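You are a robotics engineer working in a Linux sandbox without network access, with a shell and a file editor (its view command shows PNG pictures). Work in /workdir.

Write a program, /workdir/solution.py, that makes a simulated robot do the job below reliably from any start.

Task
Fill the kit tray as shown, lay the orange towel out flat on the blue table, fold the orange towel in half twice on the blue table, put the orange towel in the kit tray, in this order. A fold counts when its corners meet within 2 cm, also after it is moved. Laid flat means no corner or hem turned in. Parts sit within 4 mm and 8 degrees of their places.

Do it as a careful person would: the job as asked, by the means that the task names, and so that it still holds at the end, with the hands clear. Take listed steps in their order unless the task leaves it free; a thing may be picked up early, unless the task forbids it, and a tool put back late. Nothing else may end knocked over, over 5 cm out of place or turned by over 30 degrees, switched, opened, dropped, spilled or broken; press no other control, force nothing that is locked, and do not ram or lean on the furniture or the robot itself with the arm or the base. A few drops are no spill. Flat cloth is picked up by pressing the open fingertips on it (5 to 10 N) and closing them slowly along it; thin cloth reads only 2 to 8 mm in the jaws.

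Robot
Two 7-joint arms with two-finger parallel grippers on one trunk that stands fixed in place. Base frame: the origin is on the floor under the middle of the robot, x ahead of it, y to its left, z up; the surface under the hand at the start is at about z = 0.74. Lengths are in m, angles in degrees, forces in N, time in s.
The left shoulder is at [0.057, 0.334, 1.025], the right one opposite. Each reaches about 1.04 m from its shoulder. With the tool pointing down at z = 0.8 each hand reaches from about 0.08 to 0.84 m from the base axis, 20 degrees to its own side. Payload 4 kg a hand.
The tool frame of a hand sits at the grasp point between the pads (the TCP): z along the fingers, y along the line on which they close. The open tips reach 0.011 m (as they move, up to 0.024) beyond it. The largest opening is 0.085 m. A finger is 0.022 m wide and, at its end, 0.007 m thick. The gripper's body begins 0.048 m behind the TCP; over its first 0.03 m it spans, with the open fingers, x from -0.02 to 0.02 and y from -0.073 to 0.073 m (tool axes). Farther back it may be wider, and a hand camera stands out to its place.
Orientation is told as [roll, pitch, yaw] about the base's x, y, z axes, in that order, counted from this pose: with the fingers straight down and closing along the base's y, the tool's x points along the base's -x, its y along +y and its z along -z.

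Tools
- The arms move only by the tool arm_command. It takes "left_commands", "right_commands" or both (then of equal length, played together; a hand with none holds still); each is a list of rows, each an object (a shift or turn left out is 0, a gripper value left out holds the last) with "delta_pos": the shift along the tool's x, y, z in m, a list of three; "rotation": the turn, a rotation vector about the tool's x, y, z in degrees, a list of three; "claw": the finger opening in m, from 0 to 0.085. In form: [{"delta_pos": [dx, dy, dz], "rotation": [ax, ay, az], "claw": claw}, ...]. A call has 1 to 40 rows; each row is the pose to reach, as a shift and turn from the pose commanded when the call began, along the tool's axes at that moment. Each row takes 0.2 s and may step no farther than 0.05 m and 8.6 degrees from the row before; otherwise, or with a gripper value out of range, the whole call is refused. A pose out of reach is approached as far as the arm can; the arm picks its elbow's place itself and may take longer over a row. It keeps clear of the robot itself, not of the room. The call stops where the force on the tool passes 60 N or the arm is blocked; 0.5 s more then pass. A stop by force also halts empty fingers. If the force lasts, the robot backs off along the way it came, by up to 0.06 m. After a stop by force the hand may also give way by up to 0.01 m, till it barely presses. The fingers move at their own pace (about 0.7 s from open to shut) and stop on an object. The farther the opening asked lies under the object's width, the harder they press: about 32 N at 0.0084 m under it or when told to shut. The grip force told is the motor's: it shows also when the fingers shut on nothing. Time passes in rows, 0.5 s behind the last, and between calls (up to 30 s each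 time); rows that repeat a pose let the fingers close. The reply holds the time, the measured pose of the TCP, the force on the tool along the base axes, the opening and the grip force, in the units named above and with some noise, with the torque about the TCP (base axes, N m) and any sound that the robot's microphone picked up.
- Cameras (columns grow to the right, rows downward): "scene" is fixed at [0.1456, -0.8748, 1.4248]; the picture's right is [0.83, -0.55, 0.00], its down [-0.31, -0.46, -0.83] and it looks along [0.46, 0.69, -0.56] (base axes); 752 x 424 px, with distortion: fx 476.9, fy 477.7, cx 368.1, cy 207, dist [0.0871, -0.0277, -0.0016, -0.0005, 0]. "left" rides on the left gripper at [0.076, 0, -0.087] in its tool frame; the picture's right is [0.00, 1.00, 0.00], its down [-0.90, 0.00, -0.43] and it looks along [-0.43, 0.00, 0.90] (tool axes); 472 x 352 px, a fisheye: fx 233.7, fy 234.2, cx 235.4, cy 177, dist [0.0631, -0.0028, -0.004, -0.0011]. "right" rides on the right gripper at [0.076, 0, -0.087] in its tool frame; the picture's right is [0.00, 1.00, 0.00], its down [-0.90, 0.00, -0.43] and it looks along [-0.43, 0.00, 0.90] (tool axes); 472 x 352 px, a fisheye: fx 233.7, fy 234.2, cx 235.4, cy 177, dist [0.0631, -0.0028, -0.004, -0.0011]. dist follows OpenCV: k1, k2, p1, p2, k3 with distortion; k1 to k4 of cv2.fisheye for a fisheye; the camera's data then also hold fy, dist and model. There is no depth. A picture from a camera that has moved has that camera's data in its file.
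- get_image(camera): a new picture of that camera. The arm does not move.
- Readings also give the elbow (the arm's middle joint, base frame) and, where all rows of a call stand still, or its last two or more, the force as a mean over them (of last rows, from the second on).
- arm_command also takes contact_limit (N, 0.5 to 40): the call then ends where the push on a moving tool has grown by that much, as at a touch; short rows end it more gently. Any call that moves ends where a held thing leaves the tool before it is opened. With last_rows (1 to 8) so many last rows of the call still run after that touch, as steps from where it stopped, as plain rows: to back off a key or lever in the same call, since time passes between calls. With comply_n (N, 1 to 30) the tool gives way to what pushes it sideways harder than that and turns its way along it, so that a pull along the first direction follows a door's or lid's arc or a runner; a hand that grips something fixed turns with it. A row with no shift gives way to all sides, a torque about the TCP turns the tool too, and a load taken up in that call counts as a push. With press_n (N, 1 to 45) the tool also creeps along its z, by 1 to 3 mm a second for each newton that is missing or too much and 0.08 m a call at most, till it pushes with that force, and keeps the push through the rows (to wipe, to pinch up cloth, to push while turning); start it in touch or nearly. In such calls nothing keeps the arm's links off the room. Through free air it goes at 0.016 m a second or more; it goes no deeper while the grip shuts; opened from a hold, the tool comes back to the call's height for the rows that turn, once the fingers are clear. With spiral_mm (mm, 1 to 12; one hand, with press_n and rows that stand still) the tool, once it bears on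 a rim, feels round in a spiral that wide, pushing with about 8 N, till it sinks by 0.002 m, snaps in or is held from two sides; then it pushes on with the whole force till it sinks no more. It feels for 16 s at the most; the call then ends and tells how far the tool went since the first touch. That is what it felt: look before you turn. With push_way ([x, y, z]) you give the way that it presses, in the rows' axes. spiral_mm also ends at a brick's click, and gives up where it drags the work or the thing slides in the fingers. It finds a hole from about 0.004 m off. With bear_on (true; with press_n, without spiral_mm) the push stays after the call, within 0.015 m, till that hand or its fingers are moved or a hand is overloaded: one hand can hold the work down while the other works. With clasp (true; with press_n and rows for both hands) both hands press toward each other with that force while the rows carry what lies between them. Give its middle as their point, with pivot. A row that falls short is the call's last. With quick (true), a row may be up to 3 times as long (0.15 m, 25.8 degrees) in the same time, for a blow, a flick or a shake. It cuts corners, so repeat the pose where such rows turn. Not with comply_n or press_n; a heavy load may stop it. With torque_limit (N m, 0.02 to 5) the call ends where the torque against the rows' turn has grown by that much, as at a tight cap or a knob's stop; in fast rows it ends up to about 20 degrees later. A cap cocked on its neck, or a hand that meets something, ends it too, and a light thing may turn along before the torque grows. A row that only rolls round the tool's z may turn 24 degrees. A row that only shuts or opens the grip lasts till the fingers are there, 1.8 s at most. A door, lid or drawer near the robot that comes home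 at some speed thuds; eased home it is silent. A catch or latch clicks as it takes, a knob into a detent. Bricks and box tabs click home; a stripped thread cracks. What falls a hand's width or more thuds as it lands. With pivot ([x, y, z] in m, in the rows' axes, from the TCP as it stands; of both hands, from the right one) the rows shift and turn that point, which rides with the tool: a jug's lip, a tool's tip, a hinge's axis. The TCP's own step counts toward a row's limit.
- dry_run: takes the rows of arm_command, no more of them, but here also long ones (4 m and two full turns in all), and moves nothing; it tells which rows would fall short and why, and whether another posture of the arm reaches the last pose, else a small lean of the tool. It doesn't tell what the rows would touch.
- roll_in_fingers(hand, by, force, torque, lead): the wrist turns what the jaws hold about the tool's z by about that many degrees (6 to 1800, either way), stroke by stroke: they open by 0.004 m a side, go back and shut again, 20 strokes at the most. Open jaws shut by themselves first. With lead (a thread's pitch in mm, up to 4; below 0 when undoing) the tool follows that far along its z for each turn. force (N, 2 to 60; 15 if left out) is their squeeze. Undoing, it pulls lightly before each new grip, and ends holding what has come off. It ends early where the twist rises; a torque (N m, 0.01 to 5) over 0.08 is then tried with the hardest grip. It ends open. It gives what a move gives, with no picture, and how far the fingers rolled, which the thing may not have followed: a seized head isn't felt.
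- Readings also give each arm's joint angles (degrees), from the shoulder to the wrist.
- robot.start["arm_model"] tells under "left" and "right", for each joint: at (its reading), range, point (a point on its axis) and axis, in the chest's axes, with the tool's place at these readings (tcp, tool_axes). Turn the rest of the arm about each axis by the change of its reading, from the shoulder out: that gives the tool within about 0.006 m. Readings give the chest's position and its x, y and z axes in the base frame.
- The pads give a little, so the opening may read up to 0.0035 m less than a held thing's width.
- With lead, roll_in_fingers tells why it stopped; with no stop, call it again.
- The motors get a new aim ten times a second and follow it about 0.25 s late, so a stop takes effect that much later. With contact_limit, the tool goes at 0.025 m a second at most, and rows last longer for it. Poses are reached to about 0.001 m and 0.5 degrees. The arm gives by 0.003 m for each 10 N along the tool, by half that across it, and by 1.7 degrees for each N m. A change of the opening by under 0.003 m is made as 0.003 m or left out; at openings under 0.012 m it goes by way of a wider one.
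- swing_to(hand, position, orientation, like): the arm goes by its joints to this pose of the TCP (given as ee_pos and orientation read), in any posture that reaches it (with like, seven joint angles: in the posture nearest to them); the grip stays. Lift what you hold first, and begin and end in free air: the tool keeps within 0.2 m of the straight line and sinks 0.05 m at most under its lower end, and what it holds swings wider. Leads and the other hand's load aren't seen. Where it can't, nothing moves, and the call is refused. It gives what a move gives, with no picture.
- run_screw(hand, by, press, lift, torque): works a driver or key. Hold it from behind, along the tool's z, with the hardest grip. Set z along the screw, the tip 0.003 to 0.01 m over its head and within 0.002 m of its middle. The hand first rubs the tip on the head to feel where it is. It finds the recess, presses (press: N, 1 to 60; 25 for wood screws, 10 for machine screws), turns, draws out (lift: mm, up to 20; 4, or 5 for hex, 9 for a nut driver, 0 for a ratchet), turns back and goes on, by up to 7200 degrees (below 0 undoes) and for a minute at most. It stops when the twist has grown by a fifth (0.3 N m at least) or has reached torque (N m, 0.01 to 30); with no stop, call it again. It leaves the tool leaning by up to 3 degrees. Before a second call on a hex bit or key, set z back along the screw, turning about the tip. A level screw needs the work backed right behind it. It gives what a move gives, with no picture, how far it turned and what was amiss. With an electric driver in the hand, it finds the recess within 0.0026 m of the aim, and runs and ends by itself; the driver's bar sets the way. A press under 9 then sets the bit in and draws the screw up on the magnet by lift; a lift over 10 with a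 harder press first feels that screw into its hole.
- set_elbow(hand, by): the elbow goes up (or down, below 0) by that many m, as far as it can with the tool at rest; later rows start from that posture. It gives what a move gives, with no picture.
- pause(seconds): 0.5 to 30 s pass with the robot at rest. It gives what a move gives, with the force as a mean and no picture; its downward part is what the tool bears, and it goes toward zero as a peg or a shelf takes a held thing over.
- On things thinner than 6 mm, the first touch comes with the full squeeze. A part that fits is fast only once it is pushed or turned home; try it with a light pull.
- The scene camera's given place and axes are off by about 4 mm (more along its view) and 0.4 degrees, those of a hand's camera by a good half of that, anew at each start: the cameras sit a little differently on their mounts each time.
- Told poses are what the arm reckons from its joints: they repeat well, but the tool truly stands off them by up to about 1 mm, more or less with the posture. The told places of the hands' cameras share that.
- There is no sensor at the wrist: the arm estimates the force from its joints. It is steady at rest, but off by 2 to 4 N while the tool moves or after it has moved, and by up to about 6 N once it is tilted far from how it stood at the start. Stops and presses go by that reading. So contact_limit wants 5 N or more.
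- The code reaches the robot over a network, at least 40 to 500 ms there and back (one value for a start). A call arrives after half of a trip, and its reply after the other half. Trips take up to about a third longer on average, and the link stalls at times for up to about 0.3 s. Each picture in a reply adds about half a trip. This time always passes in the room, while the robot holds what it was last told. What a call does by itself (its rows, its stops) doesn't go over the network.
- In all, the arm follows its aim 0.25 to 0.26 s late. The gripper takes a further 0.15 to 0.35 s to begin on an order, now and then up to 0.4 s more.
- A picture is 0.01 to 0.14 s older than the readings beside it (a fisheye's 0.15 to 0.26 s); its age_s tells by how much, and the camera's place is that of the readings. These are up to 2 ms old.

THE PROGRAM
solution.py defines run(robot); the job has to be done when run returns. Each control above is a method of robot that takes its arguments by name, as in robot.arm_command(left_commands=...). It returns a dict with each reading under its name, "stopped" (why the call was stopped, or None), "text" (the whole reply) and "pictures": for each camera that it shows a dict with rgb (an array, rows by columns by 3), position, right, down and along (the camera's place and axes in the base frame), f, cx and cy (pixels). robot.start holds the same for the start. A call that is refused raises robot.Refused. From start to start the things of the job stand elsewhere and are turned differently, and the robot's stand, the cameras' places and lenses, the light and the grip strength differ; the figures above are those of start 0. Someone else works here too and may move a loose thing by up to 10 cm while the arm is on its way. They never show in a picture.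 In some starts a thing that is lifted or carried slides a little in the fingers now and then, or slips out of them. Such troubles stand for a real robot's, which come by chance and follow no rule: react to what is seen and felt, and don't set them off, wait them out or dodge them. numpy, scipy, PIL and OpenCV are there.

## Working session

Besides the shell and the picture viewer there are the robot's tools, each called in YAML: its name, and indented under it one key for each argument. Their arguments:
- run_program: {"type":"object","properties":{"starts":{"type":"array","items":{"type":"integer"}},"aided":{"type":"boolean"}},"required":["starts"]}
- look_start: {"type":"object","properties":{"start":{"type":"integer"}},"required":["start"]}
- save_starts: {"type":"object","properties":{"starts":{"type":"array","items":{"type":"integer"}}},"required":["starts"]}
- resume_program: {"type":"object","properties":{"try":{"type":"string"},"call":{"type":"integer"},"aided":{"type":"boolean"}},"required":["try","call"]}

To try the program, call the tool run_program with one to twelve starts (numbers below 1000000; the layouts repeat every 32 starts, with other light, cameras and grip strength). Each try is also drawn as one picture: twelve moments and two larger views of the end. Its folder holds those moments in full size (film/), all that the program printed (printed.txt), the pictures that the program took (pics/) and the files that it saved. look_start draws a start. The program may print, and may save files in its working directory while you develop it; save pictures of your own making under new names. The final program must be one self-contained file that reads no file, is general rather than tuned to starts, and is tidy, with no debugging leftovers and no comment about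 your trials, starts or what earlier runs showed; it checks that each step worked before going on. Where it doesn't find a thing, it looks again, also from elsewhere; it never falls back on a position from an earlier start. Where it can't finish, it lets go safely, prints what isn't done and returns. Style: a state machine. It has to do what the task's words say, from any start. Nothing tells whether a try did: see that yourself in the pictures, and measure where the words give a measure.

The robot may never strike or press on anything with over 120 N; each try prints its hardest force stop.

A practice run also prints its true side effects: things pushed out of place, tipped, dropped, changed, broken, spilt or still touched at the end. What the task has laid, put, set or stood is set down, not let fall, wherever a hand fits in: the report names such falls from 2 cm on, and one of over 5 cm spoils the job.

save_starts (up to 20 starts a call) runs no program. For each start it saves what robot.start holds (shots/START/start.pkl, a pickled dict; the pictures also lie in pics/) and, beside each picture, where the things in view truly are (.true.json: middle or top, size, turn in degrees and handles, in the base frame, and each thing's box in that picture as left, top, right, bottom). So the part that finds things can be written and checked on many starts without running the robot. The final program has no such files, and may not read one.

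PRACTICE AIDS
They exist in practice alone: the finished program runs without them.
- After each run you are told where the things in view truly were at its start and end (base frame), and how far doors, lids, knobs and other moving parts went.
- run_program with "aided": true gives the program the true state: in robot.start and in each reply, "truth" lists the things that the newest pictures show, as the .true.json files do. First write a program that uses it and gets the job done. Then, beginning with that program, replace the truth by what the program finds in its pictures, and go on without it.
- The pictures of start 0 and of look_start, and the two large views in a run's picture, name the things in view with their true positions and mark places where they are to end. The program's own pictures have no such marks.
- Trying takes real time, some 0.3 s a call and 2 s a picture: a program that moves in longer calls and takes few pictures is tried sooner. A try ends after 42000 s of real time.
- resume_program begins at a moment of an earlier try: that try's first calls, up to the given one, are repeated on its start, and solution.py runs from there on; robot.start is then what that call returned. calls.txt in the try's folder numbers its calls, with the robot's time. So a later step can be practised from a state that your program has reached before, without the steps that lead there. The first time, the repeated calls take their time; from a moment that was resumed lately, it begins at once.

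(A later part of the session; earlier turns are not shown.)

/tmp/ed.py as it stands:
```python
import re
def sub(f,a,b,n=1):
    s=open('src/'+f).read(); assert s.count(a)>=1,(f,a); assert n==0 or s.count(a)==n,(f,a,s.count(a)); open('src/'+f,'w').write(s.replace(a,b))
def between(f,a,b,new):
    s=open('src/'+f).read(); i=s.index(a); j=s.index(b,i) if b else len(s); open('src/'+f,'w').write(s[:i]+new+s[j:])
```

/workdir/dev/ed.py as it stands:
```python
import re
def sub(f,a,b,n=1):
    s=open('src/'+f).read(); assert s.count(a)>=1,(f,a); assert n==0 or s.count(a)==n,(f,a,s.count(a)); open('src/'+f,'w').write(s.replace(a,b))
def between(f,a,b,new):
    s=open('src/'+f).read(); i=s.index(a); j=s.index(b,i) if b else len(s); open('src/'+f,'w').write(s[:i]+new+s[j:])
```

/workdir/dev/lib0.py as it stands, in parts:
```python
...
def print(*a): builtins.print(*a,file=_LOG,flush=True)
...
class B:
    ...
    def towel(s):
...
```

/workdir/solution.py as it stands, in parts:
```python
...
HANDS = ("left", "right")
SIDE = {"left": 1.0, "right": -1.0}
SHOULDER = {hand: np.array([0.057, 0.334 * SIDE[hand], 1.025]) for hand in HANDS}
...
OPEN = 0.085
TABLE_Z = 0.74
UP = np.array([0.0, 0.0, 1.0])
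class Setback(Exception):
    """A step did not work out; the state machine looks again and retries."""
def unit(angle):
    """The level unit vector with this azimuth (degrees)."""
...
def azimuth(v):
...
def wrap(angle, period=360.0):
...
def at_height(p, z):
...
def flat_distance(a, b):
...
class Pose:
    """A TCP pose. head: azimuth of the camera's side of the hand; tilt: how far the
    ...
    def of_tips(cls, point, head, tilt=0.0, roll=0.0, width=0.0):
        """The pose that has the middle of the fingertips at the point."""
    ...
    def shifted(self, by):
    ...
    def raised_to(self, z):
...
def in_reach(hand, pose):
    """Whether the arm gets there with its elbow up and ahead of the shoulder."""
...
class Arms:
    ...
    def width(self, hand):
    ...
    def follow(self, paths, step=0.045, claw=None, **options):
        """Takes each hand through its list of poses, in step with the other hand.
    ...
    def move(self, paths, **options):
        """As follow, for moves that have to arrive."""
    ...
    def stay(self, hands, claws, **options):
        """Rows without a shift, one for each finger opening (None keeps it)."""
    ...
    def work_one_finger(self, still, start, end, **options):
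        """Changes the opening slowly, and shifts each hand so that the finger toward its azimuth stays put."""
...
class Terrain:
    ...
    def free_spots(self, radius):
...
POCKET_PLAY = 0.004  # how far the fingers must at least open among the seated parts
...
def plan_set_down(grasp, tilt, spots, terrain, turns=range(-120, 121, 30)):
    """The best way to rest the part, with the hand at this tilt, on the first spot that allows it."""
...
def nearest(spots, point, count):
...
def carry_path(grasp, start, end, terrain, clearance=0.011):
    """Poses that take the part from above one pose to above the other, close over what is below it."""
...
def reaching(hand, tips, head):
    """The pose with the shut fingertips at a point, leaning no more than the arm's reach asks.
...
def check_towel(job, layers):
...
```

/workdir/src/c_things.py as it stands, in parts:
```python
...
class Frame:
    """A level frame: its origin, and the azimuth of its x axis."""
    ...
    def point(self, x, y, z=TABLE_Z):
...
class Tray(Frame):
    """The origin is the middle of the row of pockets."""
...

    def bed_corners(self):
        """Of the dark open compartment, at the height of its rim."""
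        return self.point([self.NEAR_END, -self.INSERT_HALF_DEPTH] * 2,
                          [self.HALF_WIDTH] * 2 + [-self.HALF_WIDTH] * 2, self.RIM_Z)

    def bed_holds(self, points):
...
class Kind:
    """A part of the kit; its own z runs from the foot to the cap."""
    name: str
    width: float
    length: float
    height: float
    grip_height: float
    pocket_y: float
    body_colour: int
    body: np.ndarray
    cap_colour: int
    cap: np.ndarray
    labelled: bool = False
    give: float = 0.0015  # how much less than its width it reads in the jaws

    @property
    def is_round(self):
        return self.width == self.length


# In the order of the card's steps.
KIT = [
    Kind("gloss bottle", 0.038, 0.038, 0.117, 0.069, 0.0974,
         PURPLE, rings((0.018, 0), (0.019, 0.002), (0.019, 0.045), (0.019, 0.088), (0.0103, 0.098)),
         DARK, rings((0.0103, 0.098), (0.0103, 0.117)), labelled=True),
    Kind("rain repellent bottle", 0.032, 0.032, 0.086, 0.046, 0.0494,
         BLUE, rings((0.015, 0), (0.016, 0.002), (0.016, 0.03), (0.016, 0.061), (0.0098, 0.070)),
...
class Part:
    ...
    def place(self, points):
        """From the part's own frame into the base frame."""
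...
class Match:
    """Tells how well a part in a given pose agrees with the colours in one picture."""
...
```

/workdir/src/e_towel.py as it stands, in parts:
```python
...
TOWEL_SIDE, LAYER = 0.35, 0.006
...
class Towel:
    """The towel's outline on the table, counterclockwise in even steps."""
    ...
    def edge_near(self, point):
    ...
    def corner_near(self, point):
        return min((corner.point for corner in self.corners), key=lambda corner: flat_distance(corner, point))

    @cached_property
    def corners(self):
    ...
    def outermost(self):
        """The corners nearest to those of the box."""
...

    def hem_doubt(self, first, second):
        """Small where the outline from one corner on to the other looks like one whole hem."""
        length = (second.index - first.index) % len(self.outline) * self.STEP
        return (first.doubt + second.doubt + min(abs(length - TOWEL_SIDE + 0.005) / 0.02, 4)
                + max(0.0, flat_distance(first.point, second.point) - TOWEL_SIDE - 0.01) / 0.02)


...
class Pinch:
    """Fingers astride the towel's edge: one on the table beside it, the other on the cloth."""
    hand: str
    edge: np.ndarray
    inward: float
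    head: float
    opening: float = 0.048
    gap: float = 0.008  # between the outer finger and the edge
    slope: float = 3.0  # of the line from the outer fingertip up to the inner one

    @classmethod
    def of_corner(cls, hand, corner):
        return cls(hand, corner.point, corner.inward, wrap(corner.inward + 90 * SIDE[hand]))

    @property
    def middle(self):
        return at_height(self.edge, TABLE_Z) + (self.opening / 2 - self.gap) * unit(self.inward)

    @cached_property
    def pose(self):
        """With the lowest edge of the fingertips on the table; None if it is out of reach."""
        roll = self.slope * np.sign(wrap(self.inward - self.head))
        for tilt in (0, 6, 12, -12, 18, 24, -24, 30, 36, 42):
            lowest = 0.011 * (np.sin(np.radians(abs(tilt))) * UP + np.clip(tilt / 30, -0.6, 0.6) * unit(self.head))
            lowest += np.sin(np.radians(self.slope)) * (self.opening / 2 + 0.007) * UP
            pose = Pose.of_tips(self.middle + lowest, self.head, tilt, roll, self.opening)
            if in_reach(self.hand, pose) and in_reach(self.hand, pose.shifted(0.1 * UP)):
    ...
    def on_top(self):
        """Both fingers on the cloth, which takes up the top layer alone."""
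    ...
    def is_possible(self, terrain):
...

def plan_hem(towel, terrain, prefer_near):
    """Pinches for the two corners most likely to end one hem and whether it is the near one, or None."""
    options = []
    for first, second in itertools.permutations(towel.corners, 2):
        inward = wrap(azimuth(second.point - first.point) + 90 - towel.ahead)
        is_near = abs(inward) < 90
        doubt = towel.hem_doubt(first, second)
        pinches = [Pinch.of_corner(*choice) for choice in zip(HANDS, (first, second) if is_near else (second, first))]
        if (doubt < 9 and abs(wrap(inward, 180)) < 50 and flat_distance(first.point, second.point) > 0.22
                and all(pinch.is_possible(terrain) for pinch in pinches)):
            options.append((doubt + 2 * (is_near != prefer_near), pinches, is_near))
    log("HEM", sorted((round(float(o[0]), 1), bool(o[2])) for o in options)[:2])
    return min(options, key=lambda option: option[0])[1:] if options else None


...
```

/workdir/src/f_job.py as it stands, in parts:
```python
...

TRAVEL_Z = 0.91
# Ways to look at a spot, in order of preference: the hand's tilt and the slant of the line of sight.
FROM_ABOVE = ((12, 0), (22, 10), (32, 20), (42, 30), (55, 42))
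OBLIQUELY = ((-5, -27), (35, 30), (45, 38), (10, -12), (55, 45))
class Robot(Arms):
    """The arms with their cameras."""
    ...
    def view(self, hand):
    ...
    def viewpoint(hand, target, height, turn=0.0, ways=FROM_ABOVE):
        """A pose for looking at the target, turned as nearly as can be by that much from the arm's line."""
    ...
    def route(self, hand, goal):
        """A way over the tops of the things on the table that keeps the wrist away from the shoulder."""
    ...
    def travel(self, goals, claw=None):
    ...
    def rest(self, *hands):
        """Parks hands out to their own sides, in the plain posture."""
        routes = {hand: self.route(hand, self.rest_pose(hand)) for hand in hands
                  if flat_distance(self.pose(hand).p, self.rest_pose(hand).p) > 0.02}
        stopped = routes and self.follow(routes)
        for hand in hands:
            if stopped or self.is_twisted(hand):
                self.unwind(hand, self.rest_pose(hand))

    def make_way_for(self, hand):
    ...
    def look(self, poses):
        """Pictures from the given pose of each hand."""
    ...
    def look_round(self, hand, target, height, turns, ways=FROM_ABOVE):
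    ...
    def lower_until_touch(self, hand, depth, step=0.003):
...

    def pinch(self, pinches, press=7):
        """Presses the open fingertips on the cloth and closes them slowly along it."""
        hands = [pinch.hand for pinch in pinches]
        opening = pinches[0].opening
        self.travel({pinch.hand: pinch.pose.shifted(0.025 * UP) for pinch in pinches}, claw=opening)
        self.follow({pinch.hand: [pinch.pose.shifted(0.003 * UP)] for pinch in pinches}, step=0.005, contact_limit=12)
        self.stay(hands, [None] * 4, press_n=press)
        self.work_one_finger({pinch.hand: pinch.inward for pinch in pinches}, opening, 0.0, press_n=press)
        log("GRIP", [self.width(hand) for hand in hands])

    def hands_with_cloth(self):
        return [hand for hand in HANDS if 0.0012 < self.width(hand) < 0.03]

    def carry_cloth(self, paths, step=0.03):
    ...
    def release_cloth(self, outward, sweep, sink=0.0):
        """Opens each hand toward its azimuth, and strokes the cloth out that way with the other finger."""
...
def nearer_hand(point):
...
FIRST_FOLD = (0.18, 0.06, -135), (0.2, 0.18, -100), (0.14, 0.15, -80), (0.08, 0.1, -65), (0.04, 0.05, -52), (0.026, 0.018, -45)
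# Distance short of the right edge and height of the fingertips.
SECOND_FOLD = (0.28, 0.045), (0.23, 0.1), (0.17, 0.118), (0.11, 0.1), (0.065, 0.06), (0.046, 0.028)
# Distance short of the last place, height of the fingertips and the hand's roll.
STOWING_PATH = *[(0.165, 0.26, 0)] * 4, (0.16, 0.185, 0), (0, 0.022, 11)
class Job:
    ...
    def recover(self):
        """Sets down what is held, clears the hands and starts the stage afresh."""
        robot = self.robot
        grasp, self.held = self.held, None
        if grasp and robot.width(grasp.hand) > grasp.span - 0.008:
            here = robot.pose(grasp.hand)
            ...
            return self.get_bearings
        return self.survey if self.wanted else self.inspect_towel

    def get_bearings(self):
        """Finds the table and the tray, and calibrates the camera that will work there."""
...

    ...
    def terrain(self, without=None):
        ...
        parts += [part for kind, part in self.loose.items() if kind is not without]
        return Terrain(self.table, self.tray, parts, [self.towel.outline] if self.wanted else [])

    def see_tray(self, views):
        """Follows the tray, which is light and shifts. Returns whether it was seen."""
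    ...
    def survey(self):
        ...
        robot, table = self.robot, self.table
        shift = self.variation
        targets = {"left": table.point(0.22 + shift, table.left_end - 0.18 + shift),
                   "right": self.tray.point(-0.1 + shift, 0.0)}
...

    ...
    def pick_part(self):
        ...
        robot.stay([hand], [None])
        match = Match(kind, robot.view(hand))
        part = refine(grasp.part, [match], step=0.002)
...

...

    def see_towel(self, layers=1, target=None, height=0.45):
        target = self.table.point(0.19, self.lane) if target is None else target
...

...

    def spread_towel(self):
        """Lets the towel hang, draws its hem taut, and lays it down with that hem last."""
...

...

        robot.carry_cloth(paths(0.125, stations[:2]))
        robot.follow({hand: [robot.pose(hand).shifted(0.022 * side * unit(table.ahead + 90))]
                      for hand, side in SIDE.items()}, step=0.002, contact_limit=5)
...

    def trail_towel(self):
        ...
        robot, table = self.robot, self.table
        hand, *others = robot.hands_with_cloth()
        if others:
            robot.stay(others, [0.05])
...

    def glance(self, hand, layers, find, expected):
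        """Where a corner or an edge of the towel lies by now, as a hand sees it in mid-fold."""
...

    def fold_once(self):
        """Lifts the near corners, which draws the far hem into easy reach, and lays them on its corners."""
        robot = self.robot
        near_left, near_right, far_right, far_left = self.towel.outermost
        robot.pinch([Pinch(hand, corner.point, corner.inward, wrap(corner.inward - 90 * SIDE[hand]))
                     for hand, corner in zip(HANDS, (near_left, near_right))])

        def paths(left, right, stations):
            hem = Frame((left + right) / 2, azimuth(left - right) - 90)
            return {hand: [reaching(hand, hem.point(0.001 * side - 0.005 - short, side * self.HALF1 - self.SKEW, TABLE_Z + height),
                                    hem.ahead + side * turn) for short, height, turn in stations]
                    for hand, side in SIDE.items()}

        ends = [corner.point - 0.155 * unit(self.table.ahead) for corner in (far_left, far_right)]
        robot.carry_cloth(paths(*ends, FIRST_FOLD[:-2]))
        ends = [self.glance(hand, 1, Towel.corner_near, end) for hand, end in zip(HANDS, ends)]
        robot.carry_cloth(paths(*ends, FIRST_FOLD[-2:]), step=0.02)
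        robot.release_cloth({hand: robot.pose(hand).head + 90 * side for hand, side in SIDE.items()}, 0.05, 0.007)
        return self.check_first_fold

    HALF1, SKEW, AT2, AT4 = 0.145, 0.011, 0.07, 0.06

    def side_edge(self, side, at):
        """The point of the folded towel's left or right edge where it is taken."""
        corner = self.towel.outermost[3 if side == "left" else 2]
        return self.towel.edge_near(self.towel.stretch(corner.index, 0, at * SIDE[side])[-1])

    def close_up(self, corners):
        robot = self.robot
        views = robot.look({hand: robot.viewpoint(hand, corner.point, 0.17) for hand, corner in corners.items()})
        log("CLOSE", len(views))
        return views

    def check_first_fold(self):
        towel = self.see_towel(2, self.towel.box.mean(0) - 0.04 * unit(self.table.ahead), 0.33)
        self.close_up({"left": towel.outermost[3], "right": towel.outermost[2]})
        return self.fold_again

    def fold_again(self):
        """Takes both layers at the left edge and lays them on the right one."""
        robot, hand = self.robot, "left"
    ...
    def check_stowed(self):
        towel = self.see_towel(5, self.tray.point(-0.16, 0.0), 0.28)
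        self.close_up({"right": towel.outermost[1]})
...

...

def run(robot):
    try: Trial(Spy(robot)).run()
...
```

```bash
cd /workdir && cat > /tmp/e2.py <<'E'
exec(open('dev/ed.py').read())
F='f_job.py'
sub(F,'routes and self.follow(routes)','routes and self.follow(routes, claw=OPEN)')
between(F,'    def pinch(self','    def hands_with_cloth','''    def pinch(self, pinches, press, least_width=THINNEST_CLOTH):
        """Presses the open fingertips on the cloth and closes them slowly along it."""
        hands = [pinch.hand for pinch in pinches]
        opening = pinches[0].opening
        if not all(pinch.pose for pinch in pinches):
            raise Setback("the towel lies out of reach")
        self.travel({pinch.hand: pinch.pose.shifted(0.025 * UP) for pinch in pinches}, claw=opening)
        self.follow({pinch.hand: [pinch.pose.shifted(0.003 * UP)] for pinch in pinches}, step=0.005, contact_limit=12)
        self.stay(hands, [None] * 4, press_n=press)
        self.work_one_finger({pinch.hand: pinch.inward for pinch in pinches}, opening, 0.0, press_n=press)
        log("GRIP", [self.width(hand) for hand in hands])
        if min(self.width(hand) for hand in hands) < least_width:
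            self.release_cloth({pinch.hand: pinch.inward + 180 for pinch in pinches}, 0.04, -0.004)
            raise Setback("the fingers missed a layer of the towel")

''')
sub(F,'if 0.0012 < self.width','if THINNEST_CLOTH < self.width')
sub(F,'TRAVEL_Z = 0.91\n','TRAVEL_Z = 0.91\nTHINNEST_CLOTH, DOUBLED_CLOTH = 0.0012, 0.0062  # what one layer and two read at least in the jaws\n')
sub(F,'(0.046, 0.028)','(0.048, 0.028)')
between(F,'# Distance short of the last place','    def get_bearings','''# The first fold is laid a little to the right, as the second one pushes its inner layers out.
FOLD_SKEW = 0.01
HALF_HAND_GAP, SIDE_GRIP_FROM_CREASE = 0.145, 0.103
TRIES_PER_STEP = 16


class Job:
    """A state machine: each state is a method that returns the next state."""

    def __init__(self, robot):
        self.robot = Robot(robot)
        self.refusal = robot.Refused
        self.checkpoint = self.get_bearings  # the state to go on from after a setback
        self.tries = 0  # spent on the present step
        self.table = self.tray = self.towel = self.transfer = self.held = None
        self.loose = {}  # the parts outside their pockets, as last seen
        self.filled, self.failed_poses = [], []
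        self.by_near_hem, self.area_before, self.stalls = True, 0.0, 0  # of the last tries at spreading the towel
        self.towel_spot = None  # where the last move should have left the towel

    def run(self):
        state = self.get_bearings
        while state:
            log("STATE", state.__name__)
            try:
                state = state()
            except (Setback, self.refusal) as trouble:
                log("SETBACK", trouble)
                self.tries += 1
                state = None if state == self.give_up else self.recover
            if state and self.tries > TRIES_PER_STEP:
                state = self.give_up

    @property
    def variation(self):
        """A small shift that makes each new look a different one."""
        return -0.06 * np.sin(2.0 * self.tries)

    def put_held_part_aside(self):
        robot, grasp = self.robot, self.held
        self.held = None
        if robot.width(grasp.hand) > grasp.span - 0.008:
            here = robot.pose(grasp.hand)
            terrain = self.terrain(without=grasp.part.kind)
            spots = nearest(terrain.free_spots(0.05), here.p, 30)
            if transfer := plan_set_down(grasp, here.tilt, spots, terrain):
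                path = carry_path(grasp, here, transfer.place, terrain, clearance=0.025)
                robot.follow({grasp.hand: path + [transfer.place.shifted(0.025 * UP)]})
            robot.lower_until_touch(grasp.hand, 0.16, step=0.005)
        robot.stay([grasp.hand], [grasp.span + POCKET_PLAY, None])

    def clear_hands(self):
        for hand in HANDS:
            self.robot.follow({hand: [self.robot.pose(hand).raised_to(TRAVEL_Z + 0.02)]})
        self.robot.rest(*HANDS)

    def recover(self):
        """Sets down what is held, clears the hands and looks again."""
        if self.transfer:
            self.failed_poses += [self.transfer.grasp.pose, self.transfer.place]
            self.transfer = None
        if self.held:
            self.put_held_part_aside()
        elif not self.wanted and self.robot.hands_with_cloth():
            return self.trail_towel
        self.clear_hands()
        return self.checkpoint

    def give_up(self):
        steps = [f"put the {kind.name} into its pocket" for kind in KIT if kind not in self.filled]
        reached = {self.check_first_fold: 1, self.check_second_fold: 1, self.check_stowed: 2}.get(self.checkpoint, 0)
        steps += ["lay the towel out flat", "fold the towel twice", "put the towel into the tray"][reached:]
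        print("Not done: " + "; ".join(steps) + ".")
        if self.held:
            self.put_held_part_aside()
        for hand in () if self.wanted else self.robot.hands_with_cloth():
            self.robot.lower_until_touch(hand, self.robot.pose(hand).tips()[2] - TABLE_Z, step=0.005)
            self.robot.stay([hand], [0.05])
        self.clear_hands()

    def finish(self):
        self.clear_hands()
        print("Done: the tray is filled, and the towel lies folded in it.")

''')
sub(F,'if self.wanted else [])','if self.wanted else [], self.failed_poses)')
sub(F,'''        shift = self.variation
''','''        self.checkpoint, shift = self.survey, self.variation
''')
sub(F,'''            return self.survey if self.wanted else self.inspect_towel
        self.transfer = plan''','''            self.tries, self.transfer, self.failed_poses = 0, None, []
            return self.survey if self.wanted else self.inspect_towel
        self.tries += 1
        self.transfer = plan''')
sub(F,'Match(kind, robot.view(hand))','Match(kind, robot.view(hand), self.tray)')
between(F,'    def see_towel','    def spread_towel','''    def see_towel(self, target, height, layers):
        views = self.robot.look_round(nearer_hand(self.tray.origin), target, height, (10, -45))
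        self.towel = Towel(self.table, views, TABLE_Z + layers * LAYER / 2)
        self.towel_spot = self.towel.box.mean(0)
        check_towel(self, layers)
        return views

    def inspect_towel(self):
        self.checkpoint = self.inspect_towel
        self.see_tray(self.see_towel(self.table.point(0.19, self.lane + self.variation / 2), 0.45, layers=1))
        return self.fold_once if self.towel.is_flat else self.pick_towel_up

    def take_one_layer(self, pinches):
        robot = self.robot
        self.tries += 1
        self.checkpoint = self.inspect_towel
        robot.pinch(pinches, press=7 if pinches[0].slope else 5)
        again = [pinch.on_top() for pinch in pinches if pinch.slope and robot.width(pinch.hand) > DOUBLED_CLOTH]
        if again and all(pinch.pose for pinch in again):
            robot.release_cloth({pinch.hand: pinch.inward + 180 for pinch in again}, 0.0)
            robot.pinch(again, press=5)
        robot.carry_cloth({pinch.hand: [robot.pose(pinch.hand).shifted(0.08 * UP)] for pinch in pinches})

    def pick_towel_up(self):
        """Takes the towel by the ends of a hem; where that has not helped, by the opposite hem, then by one corner."""
        gain = (self.towel.area - self.area_before) / (TOWEL_SIDE ** 2 - self.area_before)
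        self.area_before, self.stalls = self.towel.area, 0 if gain > 0.2 else self.stalls + 1
        sides = {0: (True, False), 1: (not self.by_near_hem,)}.get(self.stalls, ())
        if hem := plan_hem(self.towel, self.terrain(), sides):
            pinches, self.by_near_hem = hem
            self.take_one_layer(pinches)
            return self.spread_towel
        pinch = plan_single_pinch(self.towel, self.terrain())
        self.robot.make_way_for(pinch.hand)
        self.take_one_layer([pinch])
        return self.trail_towel

    def undo_first_fold(self):
        far_right, far_left = self.towel.outermost[2:]
        self.by_near_hem, self.area_before = False, 0.0
        self.take_one_layer([Pinch.of_corner(*choice).on_top() for choice in zip(HANDS, (far_left, far_right))])
        return self.spread_towel

    def undo_both_folds(self):
        self.take_one_layer([Pinch.of_middle("right", self.towel)])
        return self.trail_towel

''')
sub(F,'0.022 * side * unit(table.ahead + 90)','0.023 * side * unit(table.ahead + 90)')
sub(F,'''        hand, *others = robot.hands_with_cloth()
''','''        self.checkpoint, self.area_before = self.inspect_towel, 0.0
        hand, *others = robot.hands_with_cloth()
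''')
between(F,'    def fold_once','def run(robot)','''    def fold_once(self):
        """Lifts the near corners, which draws the far hem into easy reach, and lays them on its corners."""
        robot, ahead = self.robot, unit(self.table.ahead)
        near_left, near_right, far_right, far_left = self.towel.outermost
        robot.pinch([Pinch(hand, corner.point, corner.inward, wrap(corner.inward - 90 * SIDE[hand]))
                     for hand, corner in zip(HANDS, (near_left, near_right))], press=7)

        def paths(left, right, stations):
            hem = Frame((left + right) / 2, azimuth(left - right) - 90)
            return {hand: [reaching(hand, hem.point(-short, side * HALF_HAND_GAP - FOLD_SKEW, TABLE_Z + height),
                                    hem.ahead + side * turn) for short, height, turn in stations]
                    for hand, side in SIDE.items()}

        ends = [corner.point - 0.155 * ahead for corner in (far_left, far_right)]
        robot.carry_cloth(paths(*ends, FIRST_FOLD[:-2]))
        ends = [self.glance(hand, 1, Towel.corner_near, end) for hand, end in zip(HANDS, ends)]
        robot.carry_cloth(paths(*ends, FIRST_FOLD[-2:]), step=0.02)
        robot.release_cloth({hand: robot.pose(hand).head + 90 * side for hand, side in SIDE.items()}, 0.05, 0.007)
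        self.towel_spot = np.mean(ends, axis=0) - TOWEL_SIDE / 4 * ahead
        return self.check_first_fold

    def check_first_fold(self):
        self.checkpoint = self.check_first_fold
        self.see_towel(self.towel_spot, 0.33, layers=2)
        return self.fold_again if self.towel.is_folded_once else self.undo_first_fold

    def fold_again(self):
        """Takes both layers at the left edge and lays them on the right one."""
        robot, hand = self.robot, "left"
        crease = [corner.point for corner in self.towel.outermost[:2]]
        rightward = azimuth(crease[1] - crease[0])
        start, end = (self.towel.edge_near(point + SIDE_GRIP_FROM_CREASE * unit(rightward + 90)) for point in crease)
        pinch = Pinch(hand, start, rightward, rightward + 90, opening=0.056, gap=0.008, slope=9)
        robot.make_way_for(hand)
        robot.pinch([pinch], press=10, least_width=DOUBLED_CLOTH)

        def path(edge, stations):
            return {hand: [reaching(hand, edge - short * unit(rightward) + height * UP, pinch.head)
                           for short, height in stations]}

        robot.carry_cloth(path(end, SECOND_FOLD[:-2]), step=0.02)
        shift = (self.glance(hand, 3, Towel.edge_near, end) - end) @ unit(rightward)
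        robot.carry_cloth(path(end + shift * unit(rightward), SECOND_FOLD[-2:]), step=0.02)
        robot.release_cloth({hand: rightward}, 0.045, 0.003)
        self.towel_spot = self.towel_spot + TOWEL_SIDE / 4 * unit(rightward)
        return self.check_second_fold

    def check_second_fold(self):
        self.checkpoint = self.check_second_fold
        self.see_towel(self.towel_spot, 0.28, layers=4)
        return self.stow_towel if self.towel.is_folded_twice else self.undo_both_folds

    def stow_towel(self):
        """Takes the towel by its four corners, and lays it into the tray with these last."""
        robot, hand, box = self.robot, "right", self.towel.box
        if not self.see_tray(robot.look_round(hand, self.tray.point(-0.08, self.variation), 0.3, (0,))):
            raise Setback("the tray is not in sight")
        inward = azimuth(box[0] - box[1]) + 45
        pinch = Pinch(hand, self.towel.outermost[2].point, inward, inward - 90, opening=0.064, gap=0.004, slope=14)
        robot.pinch([pinch], press=9, least_width=0.008)
        tips = robot.pose(hand).tips()
        last = 0.01 - flat_distance(tips, box.mean(0))

        def over_diagonal(along, height):
            return self.tray.bed_corners().mean(0) + along * unit(self.tray.ahead + 45) + (TABLE_Z + height - Tray.RIM_Z) * UP

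        lifted = reaching(hand, tips + 0.12 * unit(inward) + 0.25 * UP, pinch.head)
        hanging = reaching(hand, over_diagonal(last + 0.165, 0.26), self.tray.ahead - 45)
        robot.carry_cloth({hand: [lifted, hanging, hanging]}, step=0.018)
        self.see_tray([robot.view(hand)])
        head = self.tray.ahead - 45
        path = [reaching(hand, over_diagonal(last + 0.163, height), head) for height in (0.26, 0.185)]
        robot.carry_cloth({hand: [*path, Pose.of_tips(over_diagonal(last, 0.022), head, roll=11)]}, step=0.018)
        robot.stay([hand], [None] * 3, press_n=8)
        robot.work_one_finger({hand: head + 90}, 0.012, pinch.opening, press_n=8)
        robot.move({hand: [robot.pose(hand).shifted(0.08 * UP)]}, step=0.02)
        return self.check_stowed

    def check_stowed(self):
        self.checkpoint = self.check_stowed
        self.see_tray(self.see_towel(self.tray.point(-0.16, 0.0), 0.28, layers=5))
        is_stowed = self.towel.is_folded_twice and self.tray.bed_holds(self.towel.outline)
        return self.finish if is_stowed else self.undo_both_folds


''')
sub(F,'self.tray.bed_corners().mean(0) + along * unit(self.tray.ahead + 45) + (TABLE_Z + height - Tray.RIM_Z) * UP','self.tray.bed_middle + along * unit(self.tray.ahead + 45) + height * UP')
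sub(F,'self.tray.point(-0.16, 0.0), 0.28','self.tray.bed_middle, 0.28')
sub('c_things.py','''    def bed_corners(self):
        """Of the dark open compartment, at the height of its rim."""
''','''    @property
    def bed_middle(self):
        """The bed is the dark compartment that takes the towel."""
        return self.point((self.NEAR_END - self.INSERT_HALF_DEPTH) / 2, 0)

    def bed_corners(self):
''')
T='e_towel.py'
sub(T,'''        return min((corner.point for corner in self.corners), key=lambda corner: flat_distance(corner, point))
''','''        return min((corner.point for corner in self.corners), key=lambda p: flat_distance(p, point), default=point)
''')
sub(T,'''    def hem_doubt''','''    def is_rectangle(self, least, most):
        return np.all(np.clip(self.size, least, most) == self.size) and self.area > 0.85 * np.prod(self.size)

    @property
    def is_folded_once(self):
        return self.is_rectangle((0.335, 0.165), (0.375, 0.186))

    @property
    def is_folded_twice(self):
        return self.is_rectangle(0.165, 0.202)

    def hem_doubt''')
sub(T,'''    @property
    def middle(self):
        return at_height(self.edge''','''    @classmethod
    def of_middle(cls, hand, towel):
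        middle = towel.outline.mean(0)
        head = azimuth(middle - SHOULDER[hand])
        return cls(hand, middle, head + 90, head, opening=0.04, gap=0.02, slope=0.0)

    @property
    def middle(self):
        return at_height(self.edge''')
between(T,'def plan_hem',None,'''def plan_hem(towel, terrain, sides):
    """Pinches for the two corners most likely to end one hem, and whether that is the near hem; or None.
    sides tells which hems will do: True the near one, False the far one."""
    options = []
    for first, second in itertools.permutations(towel.corners, 2):
        inward = wrap(azimuth(second.point - first.point) + 90 - towel.ahead)
        is_near = abs(inward) < 90
        doubt = towel.hem_doubt(first, second)
        pinches = [Pinch.of_corner(*choice) for choice in zip(HANDS, (first, second) if is_near else (second, first))]
        if (is_near in sides and doubt < 9 and abs(wrap(inward, 180)) < 50
                and flat_distance(first.point, second.point) > 0.22
                and all(pinch.is_possible(terrain) for pinch in pinches)):
            options.append((doubt + 2 * (not is_near), pinches, is_near))
    log("HEM", sorted((round(float(o[0]), 1), bool(o[2])) for o in options)[:2])
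    return min(options, key=lambda option: option[0])[1:] if options else None


def plan_single_pinch(towel, terrain):
    """A pinch of the clearest corner that a hand gets at, or else of the middle."""
    options = []
    for corner in sorted(towel.corners, key=lambda corner: corner.doubt):
        for hand in sorted(HANDS, key=lambda hand: flat_distance(corner.point, SHOULDER[hand])):
            bearing = azimuth(corner.point - SHOULDER[hand])
            options.append(Pinch(hand, corner.point, corner.inward, bearing + wrap(corner.inward + 90 - bearing, 180)))
    for pinch in options + [Pinch.of_middle(hand, towel) for hand in HANDS]:
        if pinch.is_possible(terrain):
            return pinch
    raise Setback("no hand gets at the towel")

''')
E
python3 /tmp/e2.py && cat > src/z_trial.py <<'E'
class Trial(Job):
    """Full job; then undoes and repeats once (undoing also the first fold)."""
    cycles = looks = 0; undone = False
    def close_up(s, corners):
        r = s.robot; r.look({hand: r.viewpoint(hand, c.point, 0.17) for hand, c in corners.items()}); log('CLOSE', len(corners))
    def finish(s):
        s.cycles += 1; log('DONE')
        return s.undo_both_folds if s.cycles < CYCLES else Job.finish(s)
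    def inspect_towel(s):
        s.looks += 1
        return Job.inspect_towel(s) if s.looks < 9 else None
    def check_first_fold(s):
        n = Job.check_first_fold(s)
        if s.cycles and not s.undone: s.undone = True; return s.undo_first_fold
        return n
    def check_second_fold(s):
        n = Job.check_second_fold(s); s.close_up({'right': s.towel.outermost[2]}); return n
    def check_stowed(s):
        n = Job.check_stowed(s); s.close_up({'right': s.towel.outermost[1]}); return n
CYCLES = 2
E
cp src/z_trial.py dev/trial_cycles.py; sh build.sh && python3 -m pyflakes solution.py 2>&1 | head
cat > /tmp/t.py <<'E'
exec(open('dev/off.py').read())
import time
log=lambda *a:None
class R(Robot):
    def __init__(s): pass
    def pose(s,h): return Pose(np.array([0.6942, -0.3219, 0.9398]),43,-5)
t=time.time()
for p in R().route('right',Pose(np.array([0.661,-0.377,0.81]),-90,-35)): print(p.p,round(p.head),round(p.tilt),round(p.roll),in_reach('right',p))
print(time.time()-t)
E
python3 /tmp/t.py
```

```text
python3.13: No module named pyflakes
[ 0.6942 -0.3219  0.9398] 43 -5 0 True
[ 0.6843 -0.336   0.9327] 10 -9 0 True
[ 0.6746 -0.3482  0.9258] -23 -12 0 True
[ 0.6685 -0.3619  0.9182] -57 -23 0 True
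[ 0.661 -0.377  0.91 ] -90 -35 0 True
[ 0.661 -0.377  0.81 ] -90 -35 0 True
0.004765748977661133
```

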